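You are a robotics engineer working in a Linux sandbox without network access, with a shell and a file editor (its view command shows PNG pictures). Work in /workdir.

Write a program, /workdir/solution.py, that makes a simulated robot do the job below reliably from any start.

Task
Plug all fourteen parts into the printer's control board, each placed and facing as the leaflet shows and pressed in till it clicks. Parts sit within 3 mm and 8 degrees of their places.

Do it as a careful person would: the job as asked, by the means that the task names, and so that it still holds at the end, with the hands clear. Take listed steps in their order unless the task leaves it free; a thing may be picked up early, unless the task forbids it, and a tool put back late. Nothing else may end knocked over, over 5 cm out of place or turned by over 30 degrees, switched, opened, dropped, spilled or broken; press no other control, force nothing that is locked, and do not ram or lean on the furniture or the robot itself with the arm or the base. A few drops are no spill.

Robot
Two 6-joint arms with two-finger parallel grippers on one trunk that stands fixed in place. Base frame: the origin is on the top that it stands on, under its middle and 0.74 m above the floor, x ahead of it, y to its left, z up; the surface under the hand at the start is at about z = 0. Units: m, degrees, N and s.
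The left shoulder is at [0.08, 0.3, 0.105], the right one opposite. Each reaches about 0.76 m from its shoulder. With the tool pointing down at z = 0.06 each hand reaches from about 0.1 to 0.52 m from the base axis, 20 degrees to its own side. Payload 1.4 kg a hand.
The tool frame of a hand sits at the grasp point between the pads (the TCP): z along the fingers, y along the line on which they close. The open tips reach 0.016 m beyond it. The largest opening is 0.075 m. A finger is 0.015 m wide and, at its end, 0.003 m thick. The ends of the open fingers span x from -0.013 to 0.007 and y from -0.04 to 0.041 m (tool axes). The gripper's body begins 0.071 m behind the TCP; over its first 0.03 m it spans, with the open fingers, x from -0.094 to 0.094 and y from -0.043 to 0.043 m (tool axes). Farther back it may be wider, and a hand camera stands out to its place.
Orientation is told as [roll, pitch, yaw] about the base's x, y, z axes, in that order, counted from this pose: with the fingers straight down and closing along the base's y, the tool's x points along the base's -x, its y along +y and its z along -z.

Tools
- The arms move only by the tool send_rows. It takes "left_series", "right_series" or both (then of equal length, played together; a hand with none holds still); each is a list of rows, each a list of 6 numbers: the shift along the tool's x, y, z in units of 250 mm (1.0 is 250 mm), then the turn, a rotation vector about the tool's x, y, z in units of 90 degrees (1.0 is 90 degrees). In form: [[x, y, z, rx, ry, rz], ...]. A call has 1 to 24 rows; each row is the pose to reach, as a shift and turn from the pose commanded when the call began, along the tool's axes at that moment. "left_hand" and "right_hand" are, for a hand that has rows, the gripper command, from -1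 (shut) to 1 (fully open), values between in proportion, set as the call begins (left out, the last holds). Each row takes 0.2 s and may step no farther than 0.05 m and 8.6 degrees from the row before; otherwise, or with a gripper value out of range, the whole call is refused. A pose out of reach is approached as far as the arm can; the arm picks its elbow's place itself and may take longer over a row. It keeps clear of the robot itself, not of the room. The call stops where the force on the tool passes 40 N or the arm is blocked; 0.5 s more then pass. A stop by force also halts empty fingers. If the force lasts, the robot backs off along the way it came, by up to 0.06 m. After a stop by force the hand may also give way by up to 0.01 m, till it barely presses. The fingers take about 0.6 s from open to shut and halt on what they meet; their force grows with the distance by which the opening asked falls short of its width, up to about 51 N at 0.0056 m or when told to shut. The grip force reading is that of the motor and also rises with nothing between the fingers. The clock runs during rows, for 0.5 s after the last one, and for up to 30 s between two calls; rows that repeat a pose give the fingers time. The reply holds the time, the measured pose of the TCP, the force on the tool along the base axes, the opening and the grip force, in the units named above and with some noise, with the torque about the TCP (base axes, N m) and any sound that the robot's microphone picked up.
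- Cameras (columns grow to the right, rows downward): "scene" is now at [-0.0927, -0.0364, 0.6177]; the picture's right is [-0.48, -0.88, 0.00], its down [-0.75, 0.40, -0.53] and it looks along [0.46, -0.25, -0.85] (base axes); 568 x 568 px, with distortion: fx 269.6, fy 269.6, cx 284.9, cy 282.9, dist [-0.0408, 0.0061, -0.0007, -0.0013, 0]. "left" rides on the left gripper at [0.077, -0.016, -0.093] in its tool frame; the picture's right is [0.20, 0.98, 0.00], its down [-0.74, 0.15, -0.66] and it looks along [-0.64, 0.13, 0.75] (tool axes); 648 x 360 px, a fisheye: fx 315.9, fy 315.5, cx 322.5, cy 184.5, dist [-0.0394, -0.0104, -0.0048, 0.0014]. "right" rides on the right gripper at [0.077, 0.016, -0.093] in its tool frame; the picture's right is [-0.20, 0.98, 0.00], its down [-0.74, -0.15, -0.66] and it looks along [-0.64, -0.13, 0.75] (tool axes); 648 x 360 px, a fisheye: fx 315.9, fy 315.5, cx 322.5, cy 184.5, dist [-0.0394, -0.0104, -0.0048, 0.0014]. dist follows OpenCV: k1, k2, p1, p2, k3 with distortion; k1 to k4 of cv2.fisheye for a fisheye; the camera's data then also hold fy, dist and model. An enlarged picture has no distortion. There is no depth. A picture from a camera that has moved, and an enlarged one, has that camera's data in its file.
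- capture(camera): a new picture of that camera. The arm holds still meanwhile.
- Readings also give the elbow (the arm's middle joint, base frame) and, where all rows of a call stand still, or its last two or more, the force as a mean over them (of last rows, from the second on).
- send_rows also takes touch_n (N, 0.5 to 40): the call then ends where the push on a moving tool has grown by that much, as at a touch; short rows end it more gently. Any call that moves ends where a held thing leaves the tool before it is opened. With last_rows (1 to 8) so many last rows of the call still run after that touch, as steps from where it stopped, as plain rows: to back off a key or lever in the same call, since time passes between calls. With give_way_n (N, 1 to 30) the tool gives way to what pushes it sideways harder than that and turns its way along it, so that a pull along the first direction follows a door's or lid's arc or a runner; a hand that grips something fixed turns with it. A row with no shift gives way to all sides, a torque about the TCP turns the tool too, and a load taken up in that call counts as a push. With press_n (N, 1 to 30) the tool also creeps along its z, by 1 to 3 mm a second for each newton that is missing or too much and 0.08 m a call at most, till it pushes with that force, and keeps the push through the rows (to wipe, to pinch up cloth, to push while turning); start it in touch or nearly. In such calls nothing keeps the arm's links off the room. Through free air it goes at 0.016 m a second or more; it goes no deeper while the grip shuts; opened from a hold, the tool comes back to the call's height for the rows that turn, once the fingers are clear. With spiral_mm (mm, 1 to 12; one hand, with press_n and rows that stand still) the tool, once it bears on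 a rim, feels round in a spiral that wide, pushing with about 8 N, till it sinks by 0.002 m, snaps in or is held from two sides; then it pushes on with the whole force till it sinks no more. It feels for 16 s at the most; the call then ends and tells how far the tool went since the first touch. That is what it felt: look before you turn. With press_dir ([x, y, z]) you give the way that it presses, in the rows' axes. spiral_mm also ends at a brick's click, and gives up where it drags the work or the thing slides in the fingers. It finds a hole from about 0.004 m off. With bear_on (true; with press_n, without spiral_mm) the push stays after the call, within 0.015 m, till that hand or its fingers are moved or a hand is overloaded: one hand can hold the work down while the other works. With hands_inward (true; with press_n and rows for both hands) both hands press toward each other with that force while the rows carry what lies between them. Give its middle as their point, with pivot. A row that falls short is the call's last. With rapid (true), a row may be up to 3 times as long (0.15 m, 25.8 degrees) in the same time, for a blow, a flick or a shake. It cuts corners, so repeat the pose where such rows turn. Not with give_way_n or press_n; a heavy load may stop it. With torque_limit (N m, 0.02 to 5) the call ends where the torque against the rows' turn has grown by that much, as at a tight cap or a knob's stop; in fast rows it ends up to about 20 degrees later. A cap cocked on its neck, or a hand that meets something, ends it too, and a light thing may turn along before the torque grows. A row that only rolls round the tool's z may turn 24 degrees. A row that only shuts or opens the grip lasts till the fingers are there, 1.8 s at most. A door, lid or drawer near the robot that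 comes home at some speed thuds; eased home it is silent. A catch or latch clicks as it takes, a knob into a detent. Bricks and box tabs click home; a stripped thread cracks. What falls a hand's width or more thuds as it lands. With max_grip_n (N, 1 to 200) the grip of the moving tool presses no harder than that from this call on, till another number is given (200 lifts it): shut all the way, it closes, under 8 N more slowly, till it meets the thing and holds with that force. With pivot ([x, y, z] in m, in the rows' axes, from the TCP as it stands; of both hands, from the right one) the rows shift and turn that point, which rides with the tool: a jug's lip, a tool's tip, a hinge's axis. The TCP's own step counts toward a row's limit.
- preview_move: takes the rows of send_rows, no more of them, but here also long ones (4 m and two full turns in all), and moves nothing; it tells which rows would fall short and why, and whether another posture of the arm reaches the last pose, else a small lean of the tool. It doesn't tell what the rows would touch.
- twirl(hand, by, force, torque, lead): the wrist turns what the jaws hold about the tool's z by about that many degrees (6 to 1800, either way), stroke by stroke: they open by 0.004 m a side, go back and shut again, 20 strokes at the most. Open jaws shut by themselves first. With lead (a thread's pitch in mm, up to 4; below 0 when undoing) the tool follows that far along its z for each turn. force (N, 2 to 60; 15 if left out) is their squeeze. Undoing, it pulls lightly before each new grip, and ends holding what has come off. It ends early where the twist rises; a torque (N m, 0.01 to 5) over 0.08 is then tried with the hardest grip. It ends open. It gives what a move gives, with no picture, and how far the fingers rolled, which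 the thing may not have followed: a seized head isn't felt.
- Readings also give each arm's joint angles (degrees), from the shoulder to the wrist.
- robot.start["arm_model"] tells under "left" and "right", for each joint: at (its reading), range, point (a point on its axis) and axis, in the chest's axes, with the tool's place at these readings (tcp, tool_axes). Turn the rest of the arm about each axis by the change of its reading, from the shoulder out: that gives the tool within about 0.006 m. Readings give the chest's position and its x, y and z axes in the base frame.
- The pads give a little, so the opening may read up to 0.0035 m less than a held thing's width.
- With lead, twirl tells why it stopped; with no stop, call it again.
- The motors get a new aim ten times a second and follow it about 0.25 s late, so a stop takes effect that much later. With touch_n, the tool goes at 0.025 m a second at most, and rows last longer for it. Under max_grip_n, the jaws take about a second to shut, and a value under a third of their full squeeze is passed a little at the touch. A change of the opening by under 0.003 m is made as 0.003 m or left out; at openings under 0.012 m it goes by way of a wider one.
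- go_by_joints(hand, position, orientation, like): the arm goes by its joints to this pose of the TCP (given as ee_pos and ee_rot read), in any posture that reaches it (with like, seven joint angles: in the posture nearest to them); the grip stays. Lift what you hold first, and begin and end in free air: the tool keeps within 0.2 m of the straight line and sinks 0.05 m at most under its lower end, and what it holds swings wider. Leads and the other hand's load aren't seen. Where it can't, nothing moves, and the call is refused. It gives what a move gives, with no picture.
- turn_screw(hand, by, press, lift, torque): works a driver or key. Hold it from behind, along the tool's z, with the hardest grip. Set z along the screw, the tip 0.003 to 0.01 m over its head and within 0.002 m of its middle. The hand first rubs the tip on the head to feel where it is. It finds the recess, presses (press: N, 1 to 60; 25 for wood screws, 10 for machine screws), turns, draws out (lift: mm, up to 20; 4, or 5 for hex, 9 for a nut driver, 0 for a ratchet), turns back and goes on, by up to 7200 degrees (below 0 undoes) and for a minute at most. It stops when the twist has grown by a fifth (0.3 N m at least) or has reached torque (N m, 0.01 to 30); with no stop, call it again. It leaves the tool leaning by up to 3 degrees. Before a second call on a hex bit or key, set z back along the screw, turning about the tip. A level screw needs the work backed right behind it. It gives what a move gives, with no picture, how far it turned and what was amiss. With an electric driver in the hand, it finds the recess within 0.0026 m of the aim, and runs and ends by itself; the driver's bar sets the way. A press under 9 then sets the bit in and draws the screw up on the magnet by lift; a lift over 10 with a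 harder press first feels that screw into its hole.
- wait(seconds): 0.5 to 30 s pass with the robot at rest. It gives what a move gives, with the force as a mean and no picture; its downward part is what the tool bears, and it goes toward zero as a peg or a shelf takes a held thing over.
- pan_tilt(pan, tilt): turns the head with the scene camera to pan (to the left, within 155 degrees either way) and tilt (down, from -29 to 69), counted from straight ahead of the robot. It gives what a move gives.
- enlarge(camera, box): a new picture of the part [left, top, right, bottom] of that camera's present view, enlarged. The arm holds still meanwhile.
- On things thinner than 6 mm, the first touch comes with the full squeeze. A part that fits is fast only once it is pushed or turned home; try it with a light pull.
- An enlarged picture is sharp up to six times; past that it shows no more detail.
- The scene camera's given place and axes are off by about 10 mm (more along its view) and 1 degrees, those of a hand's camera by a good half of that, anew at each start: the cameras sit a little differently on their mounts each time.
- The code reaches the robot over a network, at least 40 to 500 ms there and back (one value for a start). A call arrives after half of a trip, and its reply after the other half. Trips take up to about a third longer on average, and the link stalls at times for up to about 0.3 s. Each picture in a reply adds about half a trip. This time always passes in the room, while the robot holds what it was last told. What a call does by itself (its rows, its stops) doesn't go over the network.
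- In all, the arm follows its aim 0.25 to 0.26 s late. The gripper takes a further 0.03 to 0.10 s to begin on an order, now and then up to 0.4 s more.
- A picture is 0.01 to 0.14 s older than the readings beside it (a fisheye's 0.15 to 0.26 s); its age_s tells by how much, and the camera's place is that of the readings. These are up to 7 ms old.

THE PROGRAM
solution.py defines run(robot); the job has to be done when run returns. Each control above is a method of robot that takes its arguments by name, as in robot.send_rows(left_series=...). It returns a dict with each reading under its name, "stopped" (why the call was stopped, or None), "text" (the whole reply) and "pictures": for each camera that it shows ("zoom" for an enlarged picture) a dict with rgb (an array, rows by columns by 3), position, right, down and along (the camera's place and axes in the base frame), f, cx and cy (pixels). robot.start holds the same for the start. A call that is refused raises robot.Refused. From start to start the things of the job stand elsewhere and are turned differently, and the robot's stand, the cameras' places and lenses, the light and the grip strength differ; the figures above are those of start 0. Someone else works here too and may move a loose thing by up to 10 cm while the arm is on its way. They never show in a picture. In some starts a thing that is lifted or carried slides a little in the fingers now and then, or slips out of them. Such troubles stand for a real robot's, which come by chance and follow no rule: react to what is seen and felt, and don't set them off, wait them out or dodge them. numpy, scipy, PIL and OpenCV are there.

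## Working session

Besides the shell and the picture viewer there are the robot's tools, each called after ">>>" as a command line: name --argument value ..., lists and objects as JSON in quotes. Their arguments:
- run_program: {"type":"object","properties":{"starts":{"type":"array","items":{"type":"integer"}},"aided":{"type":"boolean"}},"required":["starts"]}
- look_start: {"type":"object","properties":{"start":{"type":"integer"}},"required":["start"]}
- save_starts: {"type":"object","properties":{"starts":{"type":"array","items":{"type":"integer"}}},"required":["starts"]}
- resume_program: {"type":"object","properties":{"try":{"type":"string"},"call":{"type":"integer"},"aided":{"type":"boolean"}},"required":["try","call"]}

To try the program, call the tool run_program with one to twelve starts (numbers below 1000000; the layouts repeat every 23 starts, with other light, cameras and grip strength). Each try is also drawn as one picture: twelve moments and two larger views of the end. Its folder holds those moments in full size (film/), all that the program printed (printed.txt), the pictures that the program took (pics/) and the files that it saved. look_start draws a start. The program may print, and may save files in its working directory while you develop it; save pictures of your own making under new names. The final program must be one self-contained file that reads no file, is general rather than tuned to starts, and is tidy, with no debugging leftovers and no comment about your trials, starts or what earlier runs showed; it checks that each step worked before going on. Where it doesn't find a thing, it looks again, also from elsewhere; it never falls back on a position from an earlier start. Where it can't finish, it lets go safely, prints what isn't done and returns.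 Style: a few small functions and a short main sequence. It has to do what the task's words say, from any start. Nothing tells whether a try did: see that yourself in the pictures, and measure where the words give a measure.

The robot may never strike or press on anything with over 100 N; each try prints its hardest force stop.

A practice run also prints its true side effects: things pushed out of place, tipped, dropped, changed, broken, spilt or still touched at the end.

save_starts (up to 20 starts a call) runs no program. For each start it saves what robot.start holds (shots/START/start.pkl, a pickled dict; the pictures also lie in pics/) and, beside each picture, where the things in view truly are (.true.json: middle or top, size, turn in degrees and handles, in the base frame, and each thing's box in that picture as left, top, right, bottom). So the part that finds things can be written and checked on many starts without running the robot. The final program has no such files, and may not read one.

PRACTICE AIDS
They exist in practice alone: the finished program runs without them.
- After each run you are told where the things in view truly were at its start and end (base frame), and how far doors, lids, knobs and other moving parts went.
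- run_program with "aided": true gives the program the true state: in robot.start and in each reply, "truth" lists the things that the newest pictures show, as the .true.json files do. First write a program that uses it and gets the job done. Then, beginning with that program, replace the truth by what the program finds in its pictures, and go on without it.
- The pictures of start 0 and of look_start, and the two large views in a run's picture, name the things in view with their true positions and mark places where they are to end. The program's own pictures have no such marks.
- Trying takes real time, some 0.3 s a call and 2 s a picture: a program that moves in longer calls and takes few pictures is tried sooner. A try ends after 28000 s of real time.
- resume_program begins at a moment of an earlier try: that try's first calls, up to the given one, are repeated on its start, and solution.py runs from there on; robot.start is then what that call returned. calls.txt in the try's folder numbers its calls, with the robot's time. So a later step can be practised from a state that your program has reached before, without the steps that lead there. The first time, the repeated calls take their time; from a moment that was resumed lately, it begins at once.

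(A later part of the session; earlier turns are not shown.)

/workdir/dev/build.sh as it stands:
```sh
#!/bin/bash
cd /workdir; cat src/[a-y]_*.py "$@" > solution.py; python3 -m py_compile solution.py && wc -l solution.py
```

```bash
cd /workdir && dev/build.sh dev/hooks.py
```

```text
1514 solution.py
```

>>> run_program --starts '[2,4,5]'

```text
start 2: the program ran to its end; ended at 7664 s after 2387 calls; force stops 0; side effects: none; picture: runs/016_start2/film.png
truly, at the start (base frame, m): stepper driver middle [0.297, -0.03, 0.016], turned -104.0 degrees; stepper driver middle [0.434, -0.046, 0.016], turned 82.0 degrees; stepper driver middle [0.387, -0.139, 0.022], turned 9.0 degrees; stepper driver middle [0.465, -0.137, 0.016], turned 100.0 degrees; stepper driver middle [0.349, -0.159, 0.016], turned -69.0 degrees; red blade fuse middle [0.472, -0.096, 0.011], turned -66.0 degrees; blue blade fuse middle [0.267, 0.047, 0.003], turned 24.0 degrees; yellow blade fuse middle [0.303, -0.148, 0.011], turned 96.0 degrees; terminal block middle [0.15, -0.161, 0.007], turned -141.0 degrees; terminal block middle [0.199, -0.118, 0.012], turned -19.0 degrees; heater relay middle [0.455, -0.201, 0.016], turned -54.0 degrees; wireless card middle [0.318, -0.47, 0.027], turned -90.0 degrees; firmware stick middle [0.263, -0.47, 0.031], turned -90.0 degrees; board fan middle [0.318, -0.555, 0.02], turned -90.0 degrees; electronics board middle [0.348, -0.3, 0.01], turned -90.0 degrees; control board case middle [0.308, -0.3, 0.023], turned -90.0 degrees
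truly, at the end (base frame, m): stepper driver middle [0.375, -0.259, 0.035], turned -98.0 degrees; stepper driver middle [0.369, -0.288, 0.036], turned -98.0 degrees; stepper driver middle [0.365, -0.318, 0.035], turned -98.0 degrees; stepper driver middle [0.377, -0.229, 0.035], turned -97.0 degrees; stepper driver middle [0.361, -0.348, 0.036], turned -98.0 degrees; red blade fuse middle [0.305, -0.205, 0.033], turned 91.0 degrees; blue blade fuse middle [0.263, -0.258, 0.026], turned 82.0 degrees; yellow blade fuse middle [0.302, -0.29, 0.033], turned 88.0 degrees; terminal block middle [0.288, -0.221, 0.033], turned -98.0 degrees; terminal block middle [0.233, -0.261, 0.015], turned -87.0 degrees; heater relay middle [0.356, -0.386, 0.043], turned 82.0 degrees; wireless card middle [0.276, -0.314, 0.041], turned -97.0 degrees; firmware stick middle [0.269, -0.364, 0.045], turned -98.0 degrees; board fan middle [0.319, -0.554, 0.02], turned -90.0 degrees; drop off tray middle [0.508, 0.32, 0.03], turned -90.0 degrees
Not plugged in: blue fuse, yellow fuse, board fan
step2 step2 step3 step6["272:the part doesn't go in", '274:the arm fell short', "281:the part isn't there"] step5["406:the fingers didn't get the p"] heat2 red14 FAILED["532:the part isn't held as it sh", "562:the part isn't held as it sh", "582:the part isn't held as it sh", "601:the part isn't held as it sh", "621:the part isn't held as it sh"] blue14 FAILED["799:the fingers didn't get the p", "873:the part doesn't go in", "922:the part doesn't go in", "967:the part doesn't go in", "988:the part isn't held as it sh"] yell14 FAILED["1255:the fingers didn't get the p", "1270:the part isn't held as it sh", "1289:the fingers didn't get the p", "1304:the part isn't held as it sh", "1326:the part isn't held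 as it sh"] boar0 FAILED["1496:the part isn't there"] term3 term3 wire1 firm1 red5["1730:the part isn't held as it sh", "1750:the part isn't held as it sh", "1852:the part isn't there"] blue14 FAILED['1865:the part has slid too far in', "1930:the fingers didn't get the p", '1940:stopped in row 5 (right hand', "1952:the fingers didn't get the p", "1961:the fingers didn't get the p"] yell14 FAILED["2051:the part isn't held as it sh", "2069:the fingers didn't get the p", "2146:the part doesn't go in", "2202:the part doesn't go in", "2247:the fingers didn't get the p"] boar0 FAILED["2344:the part isn't there", "2363:the part isn't there", "2373:the part isn't there"] | sim 7664 real 6859 s

start 4: the program ran to its end; ended at 7926 s after 2351 calls; force stops 2, the hardest at 40 N; side effects: none; picture: runs/016_start4/film.png
truly, at the start (base frame, m): stepper driver middle [0.451, -0.032, 0.016], turned -66.0 degrees; stepper driver middle [0.345, -0.053, 0.016], turned 177.0 degrees; stepper driver middle [0.446, -0.327, 0.016], turned -148.0 degrees; stepper driver middle [0.469, -0.184, 0.016], turned 142.0 degrees; stepper driver middle [0.312, -0.115, 0.021], turned 161.0 degrees; red blade fuse middle [0.352, -0.11, 0.011], turned -180.0 degrees; blue blade fuse middle [0.22, -0.01, 0.011], turned 168.0 degrees; yellow blade fuse middle [0.422, -0.26, 0.011], turned 80.0 degrees; terminal block middle [0.191, -0.091, 0.007], turned -114.0 degrees; terminal block middle [0.191, -0.038, 0.007], turned 80.0 degrees; heater relay middle [0.428, -0.127, 0.016], turned -150.0 degrees; wireless card middle [0.318, -0.47, 0.027], turned -90.0 degrees; firmware stick middle [0.263, -0.47, 0.031], turned -90.0 degrees; board fan middle [0.318, -0.555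, 0.02], turned -90.0 degrees; electronics board middle [0.348, -0.3, 0.01], turned -90.0 degrees; control board case middle [0.308, -0.3, 0.023], turned -90.0 degrees
truly, at the end (base frame, m): stepper driver middle [0.347, -0.346, 0.035], turned -91.0 degrees; stepper driver middle [0.349, -0.226, 0.035], turned -91.0 degrees; stepper driver middle [0.348, -0.316, 0.035], turned -91.0 degrees; stepper driver middle [0.348, -0.286, 0.035], turned -91.0 degrees; stepper driver middle [0.349, -0.256, 0.035], turned -91.0 degrees; red blade fuse middle [0.352, -0.058, 0.011], turned 177.0 degrees; blue blade fuse middle [0.304, -0.259, 0.033], turned 89.0 degrees; yellow blade fuse middle [0.303, -0.295, 0.033], turned 89.0 degrees; terminal block middle [0.26, -0.228, 0.033], turned -91.0 degrees; terminal block middle [0.259, -0.274, 0.033], turned -91.0 degrees; heater relay middle [0.347, -0.383, 0.038], turned -90.0 degrees; wireless card middle [0.317, -0.47, 0.027], turned 91.0 degrees; firmware stick middle [0.258, -0.372, 0.044], turned -90.0 degrees; board fan middle [0.318, -0.555, 0.02], turned -90.0 degrees; drop off tray middle [0.508, 0.32, 0.03], turned -90.0 degrees; control board case middle [0.306, -0.301, 0.023], turned -91.0 degrees
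Not plugged in: red fuse, board fan, wireless card
step3["103:the part doesn't go in"] step2 step3["250:the part doesn't go in"] step3 step5["444:the part doesn't go in", "501:the part doesn't go in"] heat5["547:the fingers didn't get the p", "640:the part doesn't go in"] red14 FAILED["687:the fingers didn't get the p", "699:the fingers didn't get the p", "709:the fingers didn't get the p", "720:the fingers didn't get the p", '730:stopped in row 1 (right hand'] blue14 FAILED yell14 FAILED['1128:out of reach', "1226:the fingers didn't get the p", "1270:the fingers didn't get the p"] boar0 FAILED["1276:the part isn't there", "1296:the part isn't there"] term3 term4['1432:the part has slid too far in'] wire14 FAILED["1479:the part isn't held as it sh", "1497:the fingers didn't get the p", "1508:the fingers didn't get the p", "1519:the fingers didn't get the p", "1531:the fingers didn't get the p"] firm1 red14 FAILED["1713:the fingers didn't get the p", "1724:the fingers didn't get the p", '1732:stopped in row 1 (right hand', "1742:the fingers didn't get the p", "1752:the fingers didn't get the p"] blue6["1856:the fingers didn't get the p", "1865:the fingers didn't get the p", "1874:the fingers didn't get the p", "1888:the part isn't held as it sh"] yell3 boar0 FAILED["2037:the part isn't there"] wire14 FAILED["2084:the part isn't held as it sh", "2102:the part isn't held as it sh", "2120:the part isn't held as it sh", "2138:the part isn't held as it sh", "2156:the part isn't held as it sh"] | sim 7926 real 6270 s

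start 5: the program ran to its end; ended at 3553 s after 1160 calls; force stops 0; side effects: none; picture: runs/016_start5/film.png
truly, at the start (base frame, m): stepper driver middle [0.376, -0.042, 0.016], turned 9.0 degrees; stepper driver middle [0.411, -0.06, 0.016], turned -129.0 degrees; stepper driver middle [0.393, -0.171, 0.016], turned -77.0 degrees; stepper driver middle [0.292, -0.214, 0.016], turned -134.0 degrees; stepper driver middle [0.38, -0.265, 0.016], turned -30.0 degrees; red blade fuse middle [0.362, -0.361, 0.011], turned 147.0 degrees; blue blade fuse middle [0.4, -0.117, 0.011], turned 61.0 degrees; yellow blade fuse middle [0.368, -0.398, 0.011], turned -41.0 degrees; terminal block middle [0.213, -0.159, 0.015], turned 130.0 degrees; terminal block middle [0.143, -0.07, 0.007], turned -173.0 degrees; heater relay middle [0.338, -0.488, 0.016], turned 162.0 degrees; wireless card middle [0.268, -0.52, 0.027], turned -90.0 degrees; firmware stick middle [0.213, -0.52, 0.031], turned -90.0 degrees; board fan middle [0.268, -0.605, 0.02], turned -90.0 degrees; drop off tray middle [0.458, 0.27, 0.03], turned -90.0 degrees; electronics board middle [0.298, -0.35, 0.01], turned -90.0 degrees
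truly, at the end (base frame, m): stepper driver middle [0.304, -0.312, 0.035], turned -86.0 degrees; stepper driver middle [0.309, -0.372, 0.035], turned -86.0 degrees; stepper driver middle [0.306, -0.342, 0.035], turned -86.0 degrees; stepper driver middle [0.302, -0.282, 0.035], turned -86.0 degrees; stepper driver middle [0.311, -0.402, 0.035], turned -86.0 degrees; red blade fuse middle [0.257, -0.284, 0.033], turned 94.0 degrees; blue blade fuse middle [0.259, -0.32, 0.033], turned 95.0 degrees; yellow blade fuse middle [0.262, -0.356, 0.033], turned 94.0 degrees; terminal block middle [0.213, -0.293, 0.033], turned -85.0 degrees; terminal block middle [0.217, -0.339, 0.033], turned -85.0 degrees; heater relay middle [0.314, -0.439, 0.038], turned 94.0 degrees; wireless card middle [0.219, -0.385, 0.041], turned -87.0 degrees; firmware stick middle [0.212, -0.422, 0.044], turned -91.0 degrees; board fan middle [0.267, -0.417, 0.038], turned -85.0 degrees; drop off tray middle [0.458, 0.27, 0.03], turned -90.0 degrees; control board case middle [0.266, -0.361, 0.023], turned -86.0 degrees
All parts are plugged in.
step6["63:the fingers didn't get the p"] step4['158:out of reach', "164:the part isn't there"] step3 step1 step3 heat3 red3 blue4["528:the fingers didn't get the p"] yell6["602:the part isn't there", '638:the part has slid too far in', "656:the fingers didn't get the p", "667:the fingers didn't get the p"] boar1 term5["840:the part doesn't go in", "902:the part doesn't go in"] term3 wire3["1013:the fingers didn't get the p", "1024:the fingers didn't get the p"] firm2["1110:the part doesn't go in"] | sim 3553 real 3203 s
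```

View /workdir/runs/016_start5/film.png

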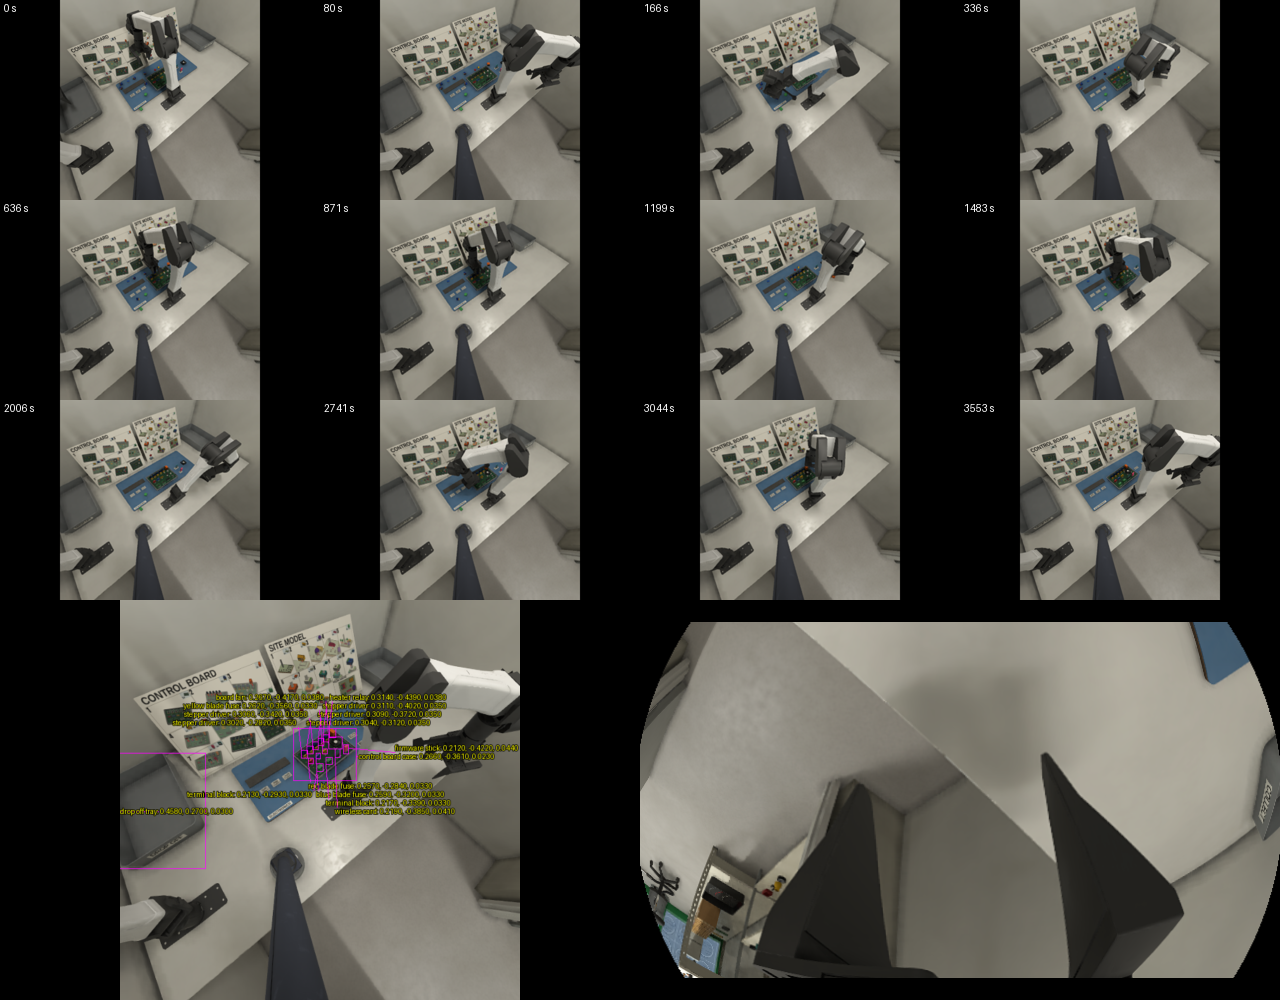

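```bash
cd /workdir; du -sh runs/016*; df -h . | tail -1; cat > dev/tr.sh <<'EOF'
#!/bin/bash
# tr.sh RUN FROM TO [pattern]
awk -v a=$2 -v b=$3 '{n=substr($1,2)+0; if(n>=a&&n<=b) print}' /workdir/runs/$1/trace.txt | grep -E "${4:-.}" | sed -E 's/^\[([0-9]+) [0-9]+s\] */\1 /; s/\[ +/[/g; s/ +/ /g; s/ \]/]/g; s/(-?)0\.( |\])/0\2/g' | cut -c1-${W:-150}
EOF
chmod +x dev/tr.sh; W=100 dev/tr.sh 016_start5 0 1200 '=====|board|press|snap|HITCH' | sed -E 's/turn.*//; s/miss //' | head -150 | paste -sd'|' | sed 's/|[0-9]* =====/\n=====/g'
```

```text
186M	runs/016_start2
172M	runs/016_start4
116M	runs/016_start5
/dev/vda        252G  2.6G   79G   4% /
34 ===== stepper driver 1|63 HITCH the fingers didn't get the part|129 board [1.6 -0.2 -0.4 0 -0.3 -0.1] 0.54|134 press 4 4 [-0.7 0 1.7] -> [-0.4 0.4 1.8] |135 press 7 7 [-0.4 0.4 1.8] -> [-0.3 0.4 1.6] |136 text: ['heard: snap']|136 press 15 4 [-0.3 0.4 1.6] -> [0 1.2 0.4] 
===== stepper driver 2|158 HITCH out of reach|164 HITCH the part isn't there|219 board [1.3 0.1 -0.6 0 -0.3 -0.1] 0.51|224 press 4 4 [-0.7 -0.4 1.7] -> [-0.5 -0.7 1.7] |225 press 7 7 [-0.5 -0.7 1.7] -> [-0.5 -1. 1.4] |226 text: ['heard: snap']|226 press 15 4 [-0.5 -1. 1.4] -> [-0.3 0.5 0.1] 
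===== stepper driver 3|283 board [0.4 0.3 -0.4 0 -0.3 0.1] 0.57|290 press 4 4 [-0.5 -0.5 1.6] -> [-0.3 -0.9 1.5] |291 press 7 7 [-0.3 -0.9 1.5] -> [0.2 -0.6 1.6] |292 text: ['heard: snap']|292 press 15 4 [0.2 -0.6 1.6] -> [0 0.3 0.3] 
===== stepper driver 4|312 board [0.5 -0.4 -0.5 0 -0.3 0] 0.53|316 press 4 4 [0.1 -0.5 1.1] -> [0.3 -0.3 1.] |317 press 7 7 [0.3 -0.3 1.] -> [0.5 0 0.8] |318 text: ['heard: snap']|318 press 15 4 [0.5 0 0.8] -> [0.7 -0.3 -0.3] 
===== stepper driver 5|371 board [0.2 -0.5 -0.2 0 -0.2 0.1] 0.53|376 press 4 4 [0.1 0.5 1.] -> [0.1 -0.4 1.] |378 press 7 7 [0.1 -0.4 1.] -> [0.6 0 0.6] |379 press 15 4 [0.6 0 0.6] -> [0.4 -0.4 0.2] |380 press 23 3 [0.4 -0.4 0.2] -> [1. 0.1 -0.5] |381 press 31 3 [1. 0.1 -0.5] -> [0.6 0.6 -2.9] |382 text: ['heard: snap']
===== heater relay 6|433 board [0.6 -0.4 -0.5 0 0 0] 0.50|438 press 4 4 [-1.1 0.2 6.2] -> [-1.3 0.6 6.] |439 press 7 7 [-1.3 0.6 6.] -> [0.2 -2.1 3.7] |440 press 15 4 [0.2 -2.1 3.7] -> [-0.4 -2.3 2.1] |441 text: ['heard: snap']|441 press 23 3 [-0.4 -2.3 2.1] -> [-0.4 -2.8 -1.6] 
===== red fuse 7|478 board [0.7 0.2 0.1 0.1 -0.2 -0.1] 0.35|484 press 4 4 [-0.8 0 2.2] -> [-1.8 -1.5 1.3] |499 board [1.4 -1.1 0 -0.2 -0.2 0.2] 0.44|506 press 4 4 [-0.9 -0.2 5.9] -> [-1. -0.3 5.6] |507 press 7 7 [-1. -0.3 5.6] -> [-1. -0.1 3.9] |508 press 15 4 [-1. -0.1 3.9] -> [-1.1 -0.4 2.5] |509 text: ['heard: snap']|509 press 23 3 [-1.1 -0.4 2.5] -> [-1.4 -1.5 -0.2] 
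===== blue fuse 8|528 HITCH the fingers didn't get the part|557 board [-0.4 0.5 -0.2 0 -0.1 0] 0.42|564 press 4 4 [0 -1. 6.4] -> [-1.6 -0.2 2.5] |580 board [1.2 -1. 0 0 -0.1 0.1] 0.51|586 press 4 4 [0.3 0.5 5.5] -> [0.2 0.8 5.1] |587 press 7 7 [0.2 0.8 5.1] -> [0.2 0.5 4.5] |588 press 15 4 [0.2 0.5 4.5] -> [0.5 0.7 3.] |589 text: ['heard: snap']|589 press 23 3 [0.5 0.7 3.] -> [0.2 0.9 -0.3] 
===== yellow fuse 9|602 HITCH the part isn't there|638 HITCH the part has slid too far in the fingers|638 board [0.4 0.2 -0.1 -0.1 0 0] 0.43|656 HITCH the fingers didn't get the part|667 HITCH the fingers didn't get the part|681 board [1. -0.3 -0.1 -0.1 0 -0.1] 0.36|687 press 4 4 [1.4 0.8 6.8] -> [-0.6 -0.7 2.6] |702 board [1.3 -0.9 0.2 0 -0.1 0.2] 0.43|709 press 4 4 [-0.6 0.5 7.] -> [-0.6 0.4 6.9] |710 press 7 7 [-0.6 0.4 6.9] -> [-0.8 0.4 5.4] |711 press 15 4 [-0.8 0.4 5.4] -> [-0.3 1.4 4.5] |712 text: ['heard: snap']|712 press 23 3 [-0.3 1.4 4.5] -> [-0.6 1.5 1.2] 
===== board fan 10|725 look board fan odds 796 per 0.5 at [9.1 -254.8 20.9] moved [-0.9 0.2 0.8] up [0.01, -0.04, 1.0] |733 board [1.3 -0.7 0.1 0 0.1 0.2] 0.52|738 press 4 4 [-0.8 -0.4 1.5] -> [-0.3 -0.7 1.7] |740 press 7 7 [-0.3 -0.7 1.7] -> [0.4 -0.8 1.2] |741 press 15 4 [0.4 -0.8 1.2] -> [0.5 -0.9 0.8] |742 text: ['heard: snap']|742 press 23 3 [0.5 -0.9 0.8] -> [0.3 -0.5 -0.5] |750 look board fan odds 962 per 0.6 at [-1.6 -56.5 38.] moved [1.4 -0.5 0] up [0.01, 0.01, 1.0] 
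===== terminal block 11|796 board [1.3 -0.6 0.1 0.1 0.1 0.2] 0.51|803 press 4 4 [-0.1 0.7 5.7] -> [-1.2 1.9 2.1] |805 press 7 7 [-1.2 1.9 2.1] -> [-0.8 1.8 1.9] |806 press 15 4 [-0.8 1.8 1.9] -> [-0.8 2.2 1.4] |807 press 23 3 [-0.8 2.2 1.4] -> [-2.1 2.8 -0.8] |808 press 31 3 [-2.1 2.8 -0.8] -> [-3.8 2.2 -2.4] |812 board [1.2 -0.3 0.2 0.1 0.1 0.2] 0.49|819 press 4 4 [-1.1 -0.4 7.9] -> [-0.4 -1.1 7.4] |821 press 7 7 [-0.4 -1.1 7.4] -> [8.3 0.8 7.8] |822 press 15 4 [8.3 0.8 7.8] -> [7.8 1.5 6.1] |826 board [0.5 -0.2 0.2 0.1 0.1 0.3] 0.52|832 press 4 4 [-1. -0.4 2.1] -> [-1.3 0.1 2.1] |834 press 7 7 [-1.3 0.1 2.1] -> [-1.3 0 1.9] |835 press 15 4 [-1.3 0 1.9] -> [-1.8 1.2 1.1] |836 press 23 3 [-1.8 1.2 1.1] -> [-2.1 0.5 -0.7] |837 press 31 3 [-2.1 0.5 -0.7] -> [-4.2 -0.1 -2.3] |840 HITCH the part doesn't go in|859 board [0.8 -0.4 0 0.1 0.1 0.1] 0.51|866 press 4 4 [-1.4 -1.3 4.2] -> [-1.6 0.1 3.8] |867 press 7 7 [-1.6 0.1 3.8] -> [-1.6 2. 1.7] |868 press 15 4 [-1.6 2. 1.7] -> [-1.9 2.6 1.4] |869 press 23 3 [-1.9 2.6 1.4] -> [-2.4 3.4 0.5] |870 press 31 3 [-2.4 3.4 0.5] -> [-4.6 3.7 -1.5] |874 board [0 -0.8 0.1 0 0.1 0.1] 0.49|881 press 4 4 [-0.9 -0.3 2.5] -> [-0.7 0.6 2.4] |883 press 7 7 [-0.7 0.6 2.4] -> [-0.6 1.4 2.1] |884 press 15 4 [-0.6 1.4 2.1] -> [-0.6 1. 1.9] |885 press 23 3 [-0.6 1. 1.9] -> [-1.3 1.4 0.7] |886 press 31 3 [-1.3 1.4 0.7] -> [-3.1 0.7 -0.8] |890 board [0.9 -0.3 0.1 0.1 0.1 0.1] 0.50|895 press 4 4 [-0.9 -0.7 4.2] -> [-1. 0.4 3.7] |896 press 7 7 [-1. 0.4 3.7] -> [-1.4 2.9 1.6] |897 press 15 4 [-1.4 2.9 1.6] -> [-1.8 3.1 1.1] |898 press 23 3 [-1.8 3.1 1.1] -> [-2.6 4.4 0.4] |899 press 31 3 [-2.6 4.4 0.4] -> [-3.3 4.5 -0.7] |902 HITCH the part doesn't go in|921 board [1.9 -0.8 0 0 0 0] 0.53|927 press 4 4 [-1.5 0.6 2.8] -> [-1.7 0.1 2.7] |928 press 7 7 [-1.7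 0.1 2.7] -> [-1.4 -0.8 2.6] |929 press 15 4 [-1.4 -0.8 2.6] -> [-1.9 -0.7 1.8] |930 text: ['heard: snap']|930 press 23 3 [-1.9 -0.7 1.8] -> [-2.6 -0.5 -0.1] 
===== terminal block 12|985 board [1.3 -0.3 0.2 0.1 0.1 0] 0.46|989 press 4 4 [-1.1 -0.5 2.6] -> [-1.2 -0.8 2.5] |991 press 7 7 [-1.2 -0.8 2.5] -> [-0.9 -1.3 2.2] |992 press 15 4 [-0.9 -1.3 2.2] -> [-1.8 -1.8 1.2] |993 press 23 3 [-1.8 -1.8 1.2] -> [-2.5 -1.4 -0.2] |994 text: ['heard: snap']|994 press 31 3 [-2.5 -1.4 -0.2] -> [-3.9 -0.7 -1.8] |996 text: ['heard: snap']
===== wireless card 13|1013 HITCH the fingers didn't get the part|1024 HITCH the fingers didn't get the part|1036 board [1.3 -0.6 1.2 0.2 0.4 -0.3] 0.25|1042 press 4 4 [-0.8 -0.1 4.3] -> [-1.1 -0.5 3.8] |1043 text: ['heard: snap']|1043 press 7 7 [-1.1 -0.5 3.8] -> [-1.1 -0.4 0.8] 
===== firmware stick 14|1064 board [1. -0.8 -0.1 0.2 0 -0.1] 0.44|1071 press 4 4 [-2.4 0.1 5.3] -> [-1.9 0.2 4.9] |1073 press 7 7 [-1.9 0.2 4.9] -> [-1.9 0.1 3.2] |1074 press 15 4 [-1.9 0.1 3.2] -> [-1.3 1.1 2.2] |1075 press 23 3 [-1.3 1.1 2.2] -> [-1.3 0.6 -0.1] |1076 press 31 3 [-1.3 0.6 -0.1] -> [-3.1 1.4 -3.] 
```

```bash
cd /workdir && W=140 dev/tr.sh 016_start5 1074 1200 | grep -vE "settled" | sed -E 's/turn \[[^]]*\] //'; echo; W=170 dev/tr.sh 016_start2 232 300 | grep -vE "settled"| sed -E 's/turn \[[^]]*\] //'
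```

```text
1074 press 15 4 miss [-1.9 0.1 3.2] -> [-1.3 1.1 2.2] open 17.0 Fz 15.0
1075 press 23 3 miss [-1.3 1.1 2.2] -> [-1.3 0.6 -0.1] open 17.0 Fz 20.2
1076 press 31 3 miss [-1.3 0.6 -0.1] -> [-3.1 1.4 -3.] open 17.0 Fz 27.1
1080 in hand [-1. 0.1 -2.2 0.2 5.7 0.1] odds 1189 per 2.1
1080 board [-1.1 -0.2 0.3 -0.1 0 -0.2] 0.10
1087 press 4 4 miss [-0.4 -0.7 4.1] -> [-0.4 -0.9 4.1] open 17.0 Fz -2.7
1089 press 7 7 miss [-0.4 -0.9 4.1] -> [-0.2 -0.4 3.8] open 17.0 Fz 2.8
1090 press 15 4 miss [-0.2 -0.4 3.8] -> [0 -0.4 3.6] open 17.0 Fz 6.9
1091 press 23 3 miss [0 -0.4 3.6] -> [0.4 -0.3 2.5] open 17.0 Fz 15.6
1092 press 31 3 miss [0.4 -0.3 2.5] -> [0.8 -0.5 -0.6] open 17.0 Fz 20.2
1096 in hand [-1. 0 -1.7 0.4 15.1 -0.3] odds 1138 per 1.9
1096 board [-0.2 -0.4 0.7 -0.2 0 0] 0.09
1103 press 4 4 miss [-1.1 -3.9 2.] -> [-0.8 -3.6 1.9] open 17.0 Fz -0.4
1104 press 7 7 miss [-0.8 -3.6 1.9] -> [-0.3 -3.3 2.] open 17.0 Fz 2.7
1105 press 15 4 miss [-0.3 -3.3 2.] -> [0.1 -2.6 1.6] open 17.0 Fz 7.8
1106 press 23 3 miss [0.1 -2.6 1.6] -> [0.2 -2.1 1.4] open 17.0 Fz 14.4
1107 press 31 3 miss [0.2 -2.1 1.4] -> [-0.1 -1.2 -0.7] open 17.0 Fz 19.4
1110 HITCH the part doesn't go in
1114 fingers 32 -> 32.0 miss [3.8 -0.1 8.3] shift [0.4 -1.1 -1.4] F [-0.8, -0.2, 0.9]
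1119 look firmware stick odds 995 per 2.5 at [-47.6 -170.3 31.2] moved [-0.1 1.3 1.] up [0.01, 0.23, 0.97] turned 17 above -8.2
1119 plan 0s right PLUG x lean 0 0 pad [0 -3. 18.] width 18.0 open 32.4 to [-47. -72. 23.5] q [-45. 11. 23. 60 -2. -47.]
1123 fingers 0 -> 17.0 miss [-0.7 0 -1.5] shift [0.1 0.2 0.1] F [1.1, -0.4, 0.5]
1126 in hand [-1. -0.8 5.5 0.7 -9.7 0.1] odds 1209 per 2.6
1126 board [0 -0.4 0.3 -0.1 0 0] 0.08
1131 press 4 4 miss [-0.4 0.5 0.4] -> [5. -5.6 -4.] open 17.0 Fz -0.5
1132 press 7 7 miss [5. -5.6 -4.] -> [1.9 -8.5 -8.] open 17.0 Fz -0.5
1133 press 15 4 miss [1.9 -8.5 -8.] -> [2.7 -3.6 -8.6] open 17.0 Fz 6.1
1134 press 23 3 miss [2.7 -3.6 -8.6] -> [3.1 -4.2 -9.] open 17.0 Fz 13.1
1135 press 31 3 miss [3.1 -4.2 -9.] -> [3.6 -4.6 -9.2] open 17.0 Fz 21.1
1139 in hand [-0.5 -0.5 5.6 0.3 -8.3 -0.3] odds 1167 per 2.5
1139 board [-1.1 0.2 0.8 -0.2 0 0] 0.12
1146 press 4 4 miss [-0.9 -0.4 -1.3] -> [6.2 -6.6 -6.1] open 17.0 Fz -0.1
1148 press 7 7 miss [6.2 -6.6 -6.1] -> [8.1 -8.2 -7.3] open 17.0 Fz 0.0
1149 press 15 4 miss [8.1 -8.2 -7.3] -> [9. -4.8 -8.7] open 17.0 Fz 6.3
1150 press 23 3 miss [9. -4.8 -8.7] -> [9.5 -5.3 -9.2] open 17.0 Fz 14.9
1151 press 31 3 miss [9.5 -5.3 -9.2] -> [9.8 -5.8 -9.4] open 17.0 Fz 22.3
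1153 fingers 32 -> 32.0 miss [-0.9 -0.4 -1.3] shift [0.1 0.1 0] F [1.2, -1.7, 0.1]
1159 look firmware stick odds 909 per 2.1 at [-46. -72.5 42.9] moved [1. -0.5 -1.6] up [-0.02, 0.03, 1.0] turned 2 above -11.6

235 press 4 4 miss [0 -0.1 1.2] -> [0 -0.3 1.] open 14.0 Fz 4.5
236 press 7 7 miss [0 -0.3 1.] -> [0 -0.6 1.] open 14.0 Fz 7.5
237 press 15 4 miss [0 -0.6 1.] -> [0.1 -0.4 0.4] open 14.0 Fz 14.9
238 press 23 3 miss [0.1 -0.4 0.4] -> [0.2 0.1 -0.6] open 14.0 Fz 23.7
239 press 31 3 miss [0.2 0.1 -0.6] -> [-0.4 0.2 -1.9] open 14.0 Fz 28.7
243 in hand [-1. 1. -0.3 0.2 1.3 0.6] odds 447 per 1.5
243 board [0.7 -0.1 -0.1 0 -0.3 0] 0.46
250 press 4 4 miss [-0.5 -0.1 1.5] -> [-0.3 -0.4 1.3] open 14.0 Fz 4.9
251 press 7 7 miss [-0.3 -0.4 1.3] -> [-0.2 -0.6 1.1] open 14.0 Fz 8.1
252 press 15 4 miss [-0.2 -0.6 1.1] -> [0 -1. 0.6] open 14.0 Fz 14.6
253 press 23 3 miss [0 -1. 0.6] -> [0 -0.2 -0.5] open 13.8 Fz 22.1
254 press 31 3 miss [0 -0.2 -0.5] -> [-1.9 -0.2 -2.1] open 13.8 Fz 29.2
256 text: ['heard: snap']
258 in hand [-0.8 1.1 0 0.9 -0.4 0.6] odds 297 per 1.0
258 board [-0.2 -0.2 -0.2 0.1 0 0] 0.06
265 press 4 4 miss [0.5 -0.5 4.5] -> [-1.8 -0.3 3.5] open 14.0 Fz -3.5
266 press 7 7 miss [-1.8 -0.3 3.5] -> [-2.4 1. 2.5] open 14.0 Fz -2.9
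267 press 15 4 miss [-2.4 1. 2.5] -> [-2. 0.8 1.9] open 14.0 Fz 7.4
268 press 23 3 miss [-2. 0.8 1.9] -> [-1.2 1.4 1.1] open 14.0 Fz 14.9
269 press 31 3 miss [-1.2 1.4 1.1] -> [-0.9 1.4 0.6] open 14.0 Fz 20.4
271 text: ['heard: pop']
272 HITCH the part doesn't go in
274 HITCH the arm fell short
275 fingers 29 -> 29.1 miss [-16.4 1.2 17.4] shift [-0.2 -0.5 0] F [0.0, -0.4, -1.0]
281 HITCH the part isn't there
281 look stepper driver odds -922 per -3.4 at [-64.4 -198. 21.] moved [-0.1 19.6 0] up [0.48, -0.81, -0.34] turned 122 above -0.7
286 gather 8s heat[136,102] firm[-36,-183] term[-111,181] term[-159,139] yell[-10,152] red[165,204] blue[-45,339] step[80,160] wire[4,-165]
292 look stepper driver odds 828 per 1.8 at [78.4 160.8 21.] moved [-1.4 0.1 0.6] up [1.0, 0.0, 0.0] turned 3 above 0.5 lead 503 in 2
292 plan 1s right LAY y lean 5 5 pad [-1.7 0 8.8] width 20.4 open 34.4 to [-34.6 174. 15.4] q [27. 39. -15. 72. -1. -7.]
296 fingers 0 -> 19.0 miss [0.1 -0.8 1.4] shift [-0.2 0.1 0.2] F [-2.3, -2.3, 0.3]
```

```bash
cd /workdir && cat > dev/pr.py <<'EOF'
import sys,re
for run in sys.argv[1:]:
    out=[];cur=None;kind=plan=''
    for l in open(f'/workdir/runs/{run}/trace.txt'):
        n=int(l.split()[0][1:]);nums=lambda s:[float(x) for x in re.findall(r'-?\d+\.?\d*',s)]
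        if '=====' in l: kind=l.split()[3][:4]
        if ' plan ' in l: plan=l.split()[5][0]+l.split()[6]
        if 'in hand' in l: cur=dict(n=n,k=kind,p=plan,h=nums(l.split('in hand')[1])[:6],z=[],s='',b=0,t=None);out.append(cur)
        if cur is None: continue
        if re.search(r'\]\s+board \[',l): cur['b']=float(l.split()[-1])
        if ' press ' in l: v=nums(l.split('press')[1]);cur['z'].append(v[7]);cur['t']=v[8:11];cur['xy']=v[5:7];cur['last']=n
        if 'heard' in l and n<cur.get('last',n)+6: cur['s']+=' '+l.split('heard:')[1].strip("']\n ")+('+%d'%(n-cur['last']-1) if n>cur.get('last',n)+0 and len(cur['z'])==5 else '')
    print(run,'|'.join('%d %s%s z%s xy%s t%s%s'%(c['n'],c['k'],c['p'][1],','.join('%.0f'%z for z in c['z']),','.join('%.0f'%z for z in c['xy']),','.join('%.0f'%z for z in c['t']),c['s']) for c in out if c['p'][0]=='P' and c['z'] and c['b']>.25))
EOF
python3 dev/pr.py 016_start2 016_start4 016_start5 | sed 's/-0\b/0/g; s/|/\n/g' | paste -d'|' - - -
```

```text
016_start2 65 stepx z2,1,1,-1 xy0,0 t0,0,0 snap|108 stepx z2,1,0 xy0,-1 t0,0,0 snap|168 stepx z1,1,0,-1 xy0,0 t0,0,0 snap pop
230 stepx z1,1,0,-1,-2 xy0,0 t0,0,0|243 stepx z1,1,1,0,-2 xy-2,0 t0,0,0 snap+1|330 stepy z1,1,0,-2 xy-1,-3 t-1,0,0 snap
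438 stepx z1,1,1,0 xy0,0 t0,0,0 snap pop|484 heaty z2,1,0,-2,-7 xy-4,2 t1,1,0|1582 termy z2,2,2,0 xy-2,1 t0,0,0 snap
1642 termx z2,2,1,0 xy0,0 t0,0,0 snap|1670 wirey z4,2,-1 xy0,-1 t0,0,0 snap|1698 firmx z4,2,1,-3 xy2,-1 t0,0,0 snap
1791 redx z4,-3,-3,-3,-5 xy-21,-8 t-2,5,1|016_start4 63 stepx z1,1,0,-1,-4 xy-3,0 t0,1,0|77 stepx z2,1,1,0,-2 xy-3,-2 t0,1,0
91 stepx z6,2,1,0,-1 xy-29,-7 t-2,7,0|121 stepx z2,1,0,-2 xy0,0 t0,0,0 snap|166 stepx z1,0,0,-3 xy0,0 t0,0,0 snap
211 stepx z1,1,0,-1,-3 xy-3,1 t0,1,0|224 stepx z1,1,0,-1,-4 xy-3,0 t0,1,0|236 stepx z0,0,0,-1,-4 xy-3,0 t0,1,0
269 stepy z0,-1,-2,-4 xy-2,-2 t0,1,0 snap|315 stepx z5,-1,-1,-3,-4 xy-26,-2 t-1,6,0|342 stepx z1,1,0,-2 xy0,1 t0,0,0 snap
405 stepx z6,5,4,3,-1 xy-13,4 t1,3,0|418 stepx z1,1,0,-1,-3 xy-2,1 t0,1,0|433 stepx z1,0,0,-1,-2 xy-2,0 t0,1,0
463 stepx z5,0,-1,-2,-4 xy-2,1 t0,1,0|478 stepx z1,0,-1,-1,-4 xy-3,1 t0,1,0|490 stepx z1,0,0,-1,-3 xy-1,1 t1,0,0
519 stepx z1,1,0,-2 xy-1,1 t0,0,0 snap|597 heaty z4,3,1,-2,-6 xy-4,2 t1,2,0|659 heaty z6,4,3,-1 xy-2,2 t1,0,0 snap
1370 termy z3,2,1 xy0,0 t0,0,0 snap', 'stops so far: 1, the hardest at 40 N|1452 termy z9,3,2 xy-1,2 t1,0,0 snap', 'stops so far: 1, the hardest at 40 N|1683 firmx z6,4,0 xy-1,1 t0,0,0 snap', 'stops so far: 1, the hardest at 40 N
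1928 bluex z6,5,4,-1 xy0,0 t0,0,0 snap', 'stops so far: 2, the hardest at 40 N|2004 yelly z7,5,3,0 xy0,0 t0,0,0 snap', 'stops so far: 2, the hardest at 40 N|016_start5 129 stepx z2,2,0 xy0,1 t0,0,0 snap
219 stepx z2,1,0 xy0,0 t0,0,0 snap|283 stepx z2,2,0 xy0,0 t0,0,0 snap|312 stepx z1,1,0 xy1,0 t0,0,0 snap
371 stepx z1,1,0,0,-3 xy1,1 t0,0,0 snap+0|433 heaty z6,4,2,-2 xy0,-3 t0,0,0 snap|499 redy z6,4,2,0 xy-1,-2 t0,0,0 snap
580 bluex z5,4,3,0 xy0,1 t0,0,0 snap|702 yellx z7,5,4,1 xy-1,2 t0,0,0 snap|733 boarx z2,1,1,0 xy0,0 t0,0,0 snap
796 termy z2,2,1,-1,-2 xy-4,2 t1,1,0|812 termy z7,8,6 xy8,2 t0,-2,0|826 termy z2,2,1,-1,-2 xy-4,0 t0,1,0
859 termy z4,2,1,0,-2 xy-5,4 t2,2,0|874 termy z2,2,2,1,-1 xy-3,1 t0,1,0|890 termy z4,2,1,0,-1 xy-3,4 t2,1,0
921 termy z3,3,2,0 xy-3,0 t0,1,0 snap|985 termy z2,2,1,0,-2 xy-4,-1 t0,1,0 snap pop+0 snap+1|1064 firmx z5,3,2,0,-3 xy-3,1 t1,0,0
```

```bash
cd /workdir && W=190 dev/tr.sh 016_start4 50 345 'PLUG|in hand|press (4|23|31)|heard' | sed -E 's/miss \[[^]]*\] -> //; s/odds.*//; s/open [0-9.]* //; s/plan .s right //; s/width.* q / q/' | paste -sd'|' | sed -E 's/\|([0-9]+ (in hand|PLUG))/\n\1/g; s/\|[0-9]+ press/|/g'
```

```text
54 PLUG x lean 0 0 pad [0 -3. 11.]  q[-51. 14. 20 54. -1. -4.]
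63 in hand [-1.4 -0.5 -1.6 -0.5 1.4 0.3] | 4 4 [0.3 0.1 1.3] turn [0 -0.1 -0.1] Fz 3.4| 23 3 [-0.3 -0.2 -1.] turn [0 0.2 0.1] Fz 22.6| 31 3 [-2.7 -0.5 -3.7] turn [-0.1 1. 0.2] Fz 28.0
77 in hand [-1.3 -0.7 -1.6 0.1 1.7 0.2] | 4 4 [-1. 0.2 1.6] turn [0.1 0 -0.1] Fz 2.9| 23 3 [-1.5 -0.2 -0.4] turn [-0.3 0.2 -0.1] Fz 20.4| 31 3 [-3.1 -1.6 -2.2] turn [-0.4 0.7 -0.2] Fz 27.8
91 in hand [-1.3 -0.6 -1.5 -0.4 1.4 -0.1] | 4 4 [-3.6 -0.4 5.7] turn [-0.1 0.4 -0.2] Fz 7.1| 23 3 [-27.7 -6.9 0.2] turn [-1.4 6.1 0.2] Fz 22.9| 31 3 [-29.3 -7.1 -1.4] turn [-1.5 6.9 0.4] Fz 28.9
113 PLUG x lean 0 0 pad [0 -3. 11.]  q[-51. 15. 20 54. -1. -4.]
121 in hand [1.3 -0.5 0.5 -0.3 1.1 0] | 4 4 [-0.2 -0.1 1.5] turn [-0.4 0.3 0.2] Fz 4.0|132 text: ['heard: snap']| 23 3 [-0.1 -0.4 -1.7] turn [-0.2 0.3 -0.1] Fz 20.7
158 PLUG x lean 0 0 pad [0 -3. 11.]  q[31. 9. 27. 52. 0 78.]
166 in hand [2.3 -0.6 0.9 0.5 1.4 -0.1] | 4 4 [0.2 -0.4 0.7] turn [0 0.1 -0.1] Fz 4.0|175 text: ['heard: snap']| 23 3 [-0.1 0.4 -2.6] turn [-0.1 0.2 0.3] Fz 19.4
203 PLUG x lean 0 0 pad [0 -3. 11.]  q[-50 14. 20 54. -1. -3.]
211 in hand [0.5 -0.7 -0.5 -0.8 1.8 0.3] | 4 4 [0 -0.1 1.1] turn [0 0.2 0.2] Fz 5.0| 23 3 [-1. 0.2 -0.9] turn [0.2 0.4 0] Fz 20.9| 31 3 [-3.1 0.8 -3.4] turn [0.1 0.8 0.1] Fz 26.0
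224 in hand [0.5 -0.6 -0.6 -0.5 2. 0.3] | 4 4 [0.5 -0.4 1.] turn [0 0.1 0] Fz 4.8| 23 3 [-0.1 0.7 -0.9] turn [0.1 0.3 0] Fz 21.9| 31 3 [-2.6 0.3 -3.6] turn [0.1 0.9 0] Fz 27.4
236 in hand [0.4 -0.6 -0.6 -0.8 1.7 0.2] | 4 4 [-0.5 -1. 0.5] turn [-0.1 0.1 0.2] Fz 4.1| 23 3 [-0.9 0.2 -1.4] turn [0 0.3 0.3] Fz 20.6| 31 3 [-3. -0.1 -3.7] turn [0 0.8 0] Fz 26.0
261 PLUG y lean 0 0 pad [-3. 1.1 19.]  q[-60 7. 27. 54. -1. 78.]
269 in hand [1.5 -0.8 0.5 0.5 -1.3 0] | 4 4 [-0.7 -1.3 -0.4] turn [-0.3 0.5 0] Fz 3.6|279 text: ['heard: snap']| 23 3 [-2. -1.7 -3.6] turn [-0.4 1.1 0.1] Fz 20.0
307 PLUG x lean 0 0 pad [0 -3. 11.]  q[-51. 15. 19. 54. -1. -4.]
315 in hand [-0.1 -0.6 -1.1 0.2 1.6 0.1] | 4 4 [-2.1 0.6 5.3] turn [0.1 0.2 0] Fz 6.0| 23 3 [-25.6 -2.6 -2.8] turn [-0.7 6. 0.2] Fz 18.3| 31 3 [-25.8 -2.5 -3.9] turn [-0.7 6.5 0.2] Fz 27.8
335 PLUG x lean 0 0 pad [0 -3. 20]  q[-3. 9. 21. 58. -1. -1.]
342 in hand [-0.7 -0.6 -0.9 -0.3 1.3 0] 
```

```bash
cd /workdir && F='s/ F \[.*//; s/ shift \[[^]]*\]//; s/plan .s right //; s/odds //'; W=190 dev/tr.sh 016_start5 33 70 | sed -E "$F"; W=190 dev/tr.sh 016_start5 145 180 | sed -E "$F"; W=190 dev/tr.sh 016_start5 520 532 | sed -E "$F";  W=190 dev/tr.sh 016_start5 598 672 | sed -E "$F"; W=190 dev/tr.sh 016_start5 1003 1032 | sed -E "$F"
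```

```text
34 gather 21s heat[79,-137] term[-115,279] term[-45,191] step[34,135] step[154,289] step[136,179] yell[105,-44] blue[142,233] step[118,307] red[99,-8] wire[5,-164] step[123,84] firm[-45,-169
34 ===== stepper driver 1
40 look stepper driver 963 per 2.1 at [35.7 136.4 15.8] moved [1.6 1. 0.1] up [1.0, -0.02, -0.01] turned 2 above 0.2 lead 543 in 2
40 LAY y lean 1 0 pad [2. 0 12.] width 20.4 open 34.4 to [-16.5 268.5 15.4] q [27. 8. 29. 56. -2. -44.]
45 fingers 0 -> 19.0 miss [-0.8 -1.1 0.8]
51 fingers 34 -> 34.0 miss [-1.3 -0.4 0.7]
57 look stepper driver 911 per 2.0 at [-25.1 260.7 14.6] moved [-0.1 0.7 -0.8] up [1.0, 0.01, -0.01] turned 1 above -0.9 lead 628 in 2
57 UP y lean 40 45 pad [1.2 0 9.1] width 20.4 open 34.4 to [-65.2 -220.2 8.6] q [50 -19. 61. 11. -4. 3.]
62 fingers 42 -> 42.0 miss [3.5 4.4 2.1]
63 HITCH the fingers didn't get the part
69 look stepper driver 1006 per 2.1 at [-25.5 260 16.4] moved [-0.3 -0.7 1.8] up [1.0, 0.0, -0.01] turned 2 above 1.0 lead 711 in 2
69 UP y lean 40 45 pad [-0.4 0 7.8] width 20.4 open 34.4 to [-65.2 -220.2 8.6] q [51. -19. 61. 11. -6. 5.]
147 look stepper driver 961 per 2.0 at [153.9 290.7 14.5] moved [0.2 1.6 -0.5] up [1.0, -0.03, -0.0] turned 3 above -1.2 lead 616 in 2
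147 UP y lean 35 45 pad [3.9 1.1 22.1] width 13.7 open 27.7 to [-44.5 259.8 9.2] q [27. 21. 15. 30 23. -43.]
152 fingers 0 -> 12.7 miss [0.1 -0.3 -0.6]
158 fingers 28 -> 27.5 miss [-0.3 0.4 5.3]
158 HITCH out of reach
164 HITCH the part isn't there
164 look stepper driver -614 per -1.9 at [134.9 303.2 13.9] moved [-19. 12.5 -0.7] up [0.32, -0.58, 0.75] turned 115 above -21.4
170 gather 10s heat[79,-137] firm[-37,-183] term[-48,191] term[-116,279] step[-43,258] step[136,179] yell[111,-49] blue[142,233] step[118,307] red[99,-8] wire[5,-163] step[123,84]
176 look stepper driver 940 per 2.0 at [118.6 308.9 14.] moved [0.9 1.6 -1.7] up [1.0, 0.0, 0.0] turned 3 above -1.5 lead 491 in 2
176 LAY y lean 0 0 pad [0 0 6.] width 20.4 open 34.4 to [-33.4 296.9 15.4] q [38. 45. -26. 74. -1. 5.]
521 look blue fuse 634 per 2.2 at [142.3 233.7 9.] moved [0.3 1.1 -1.7] up [-0.01, -1.0, 0.04] turned 3 above -1.6
521 LAY x lean 3 5 pad [0 -4.7 12.9] width 19.2 open 33.2 to [-38.3 273.3 10.8] q [22. 39. -15. 70 1. 50]
526 fingers 0 -> 0.0 miss [-1.6 -0.8 5.4]
527 fingers 41 -> 41.3 miss [-1.6 -0.8 5.4]
528 HITCH the fingers didn't get the part
532 look blue fuse 669 per 2.4 at [142.7 233.9 9.2] moved [0.3 0.2 0.2] up [-0.01, -1.0, 0.01] turned 2 above -1.5
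532 LAY x lean 1 0 pad [0 -4. 12.4] width 19.2 open 33.2 to [-38.3 273.3 10.8] q [23. 37. -12. 67. -2. 51.]
602 HITCH the part isn't there
602 look yellow fuse -337 per -3.1 at [85.9 -47.3 21.4] moved [-19.2 -3.4 3.6] up [0.66, -0.2, -0.72] turned 45 above -6.7
608 gather 5s firm[-38,-181] term[-49,192] term[-117,280] yell[132,-91] wire[4,-163]
613 look yellow fuse 629 per 2.2 at [136.4 -95.7 12.6] moved [4.8 -4.3 -5.3] up [-0.02, -1.0, 0.02] turned 85 above 1.8
613 LAY x lean 2 0 pad [0 -3. 12.4] width 19.2 open 33.2 to [-136.8 -215.3 2.7] q [-28. 23. 9. 60 -4. 101.]
618 fingers 0 -> 17.7 miss [-0.7 0.8 -0.4]
624 fingers 33 -> 32.8 miss [-0.5 1.4 4.2]
629 look yellow fuse 602 per 2.1 at [-143.5 -218.3 4.4] moved [1.5 1.7 1.7] up [0.0, -1.0, 0.04] turned 2 above 1.9
629 UP x lean 38 45 pad [0 -3.1 12.] width 19.2 open 33.2 to [14.7 170 9.9] q [-99. 33. 13. 73. 25. 44.]
634 fingers 0 -> 18.0 miss [0.2 2.4 5.3]
638 in hand [-3.5 0.3 -0.7 0.1 -1.3 0.1] 447 per 1.6
638 HITCH the part has slid too far in the fingers
638 board [0.4 0.2 -0.1 -0.1 0 0] 0.43
644 fingers 33 -> 33.0 miss [0.4 -1.2 4.4]
651 look yellow fuse 657 per 2.2 at [-143.6 -221.4 5.] moved [-0.1 -3.1 0.5] up [-0.01, -1.0, 0.01] turned 2 above 2.2
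651 UP x lean 40 45 pad [0 -3.1 12.] width 19.2 open 33.2 to [14.7 170 9.9] q [-100 35. 12. 74. 27. 43.]
655 fingers 41 -> 41.0 miss [-0.3 2.8 6.7]
656 HITCH the fingers didn't get the part
662 look yellow fuse 662 per 2.2 at [-143.5 -221.6 5.] moved [0.1 -0.2 0] up [-0.01, -1.0, 0.0] turned 0 above 2.1
662 UP x lean 40 45 pad [0 -3.1 12.] width 19.2 open 33.2 to [14.7 170 9.9] q [-100 35. 12. 74. 27. 42.]
666 fingers 41 -> 40.8 miss [0.3 3.8 8.2]
667 HITCH the fingers didn't get the part
672 look yellow fuse 666 per 2.3 at [-143.1 -221.4 4.7] moved [0.3 0.2 -0.3] up [-0.01, -1.0, -0.02] turned 1 above 1.7
672 UP x lean 36 45 pad [0 -3.3 11.7] width 19.2 open 33.2 to [14.4 170 10] q [-99. 32. 14. 72. 25. 44.]
1007 look wireless card 429 per 1.1 at [10.3 -170.7 23.6] moved [0.3 -0.7 -3.3] up [-0.03, -0.05, 1.0] turned 4 above -3.7 lead 404 in 2
1007 PLUG y lean 0 0 pad [-3. 0 15.] width 6.0 open 21.1 to [-47. -22. 23.5] q [-48. 20 14. 61. -3. 39.]
1011 fingers 0 -> 13.0 miss [0.3 -0.3 -0.3]
1012 fingers 29 -> 29.0 miss [0.3 -0.3 -0.3]
1013 HITCH the fingers didn't get the part
1018 look wireless card 576 per 1.4 at [10.4 -170.5 26.7] moved [0.1 0.3 3.1] up [0.01, -0.02, 1.0] turned 3 above -0.3 lead 421 in 2
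1018 PLUG y lean 0 0 pad [-3. 0 13.] width 6.0 open 20.4 to [-47. -22. 23.5] q [-49. 19. 14. 61. -3. 40]
1022 fingers 0 -> 13.0 miss [-0.8 0.3 -0.3]
1023 fingers 28 -> 28.0 miss [-0.8 0.3 -0.3]
1024 HITCH the fingers didn't get the part
1029 look wireless card 426 per 1.1 at [9.5 -169.6 28.8] moved [-0.9 0.9 2.1] up [0.01, -0.0, 1.0] turned 1 above 1.8 lead 354 in 2
1029 PLUG y lean 0 0 pad [-3. 0 13.] width 6.0 open 20.1 to [-47. -22. 23.5] q [-49. 19. 14. 61. -3. 41.]
```

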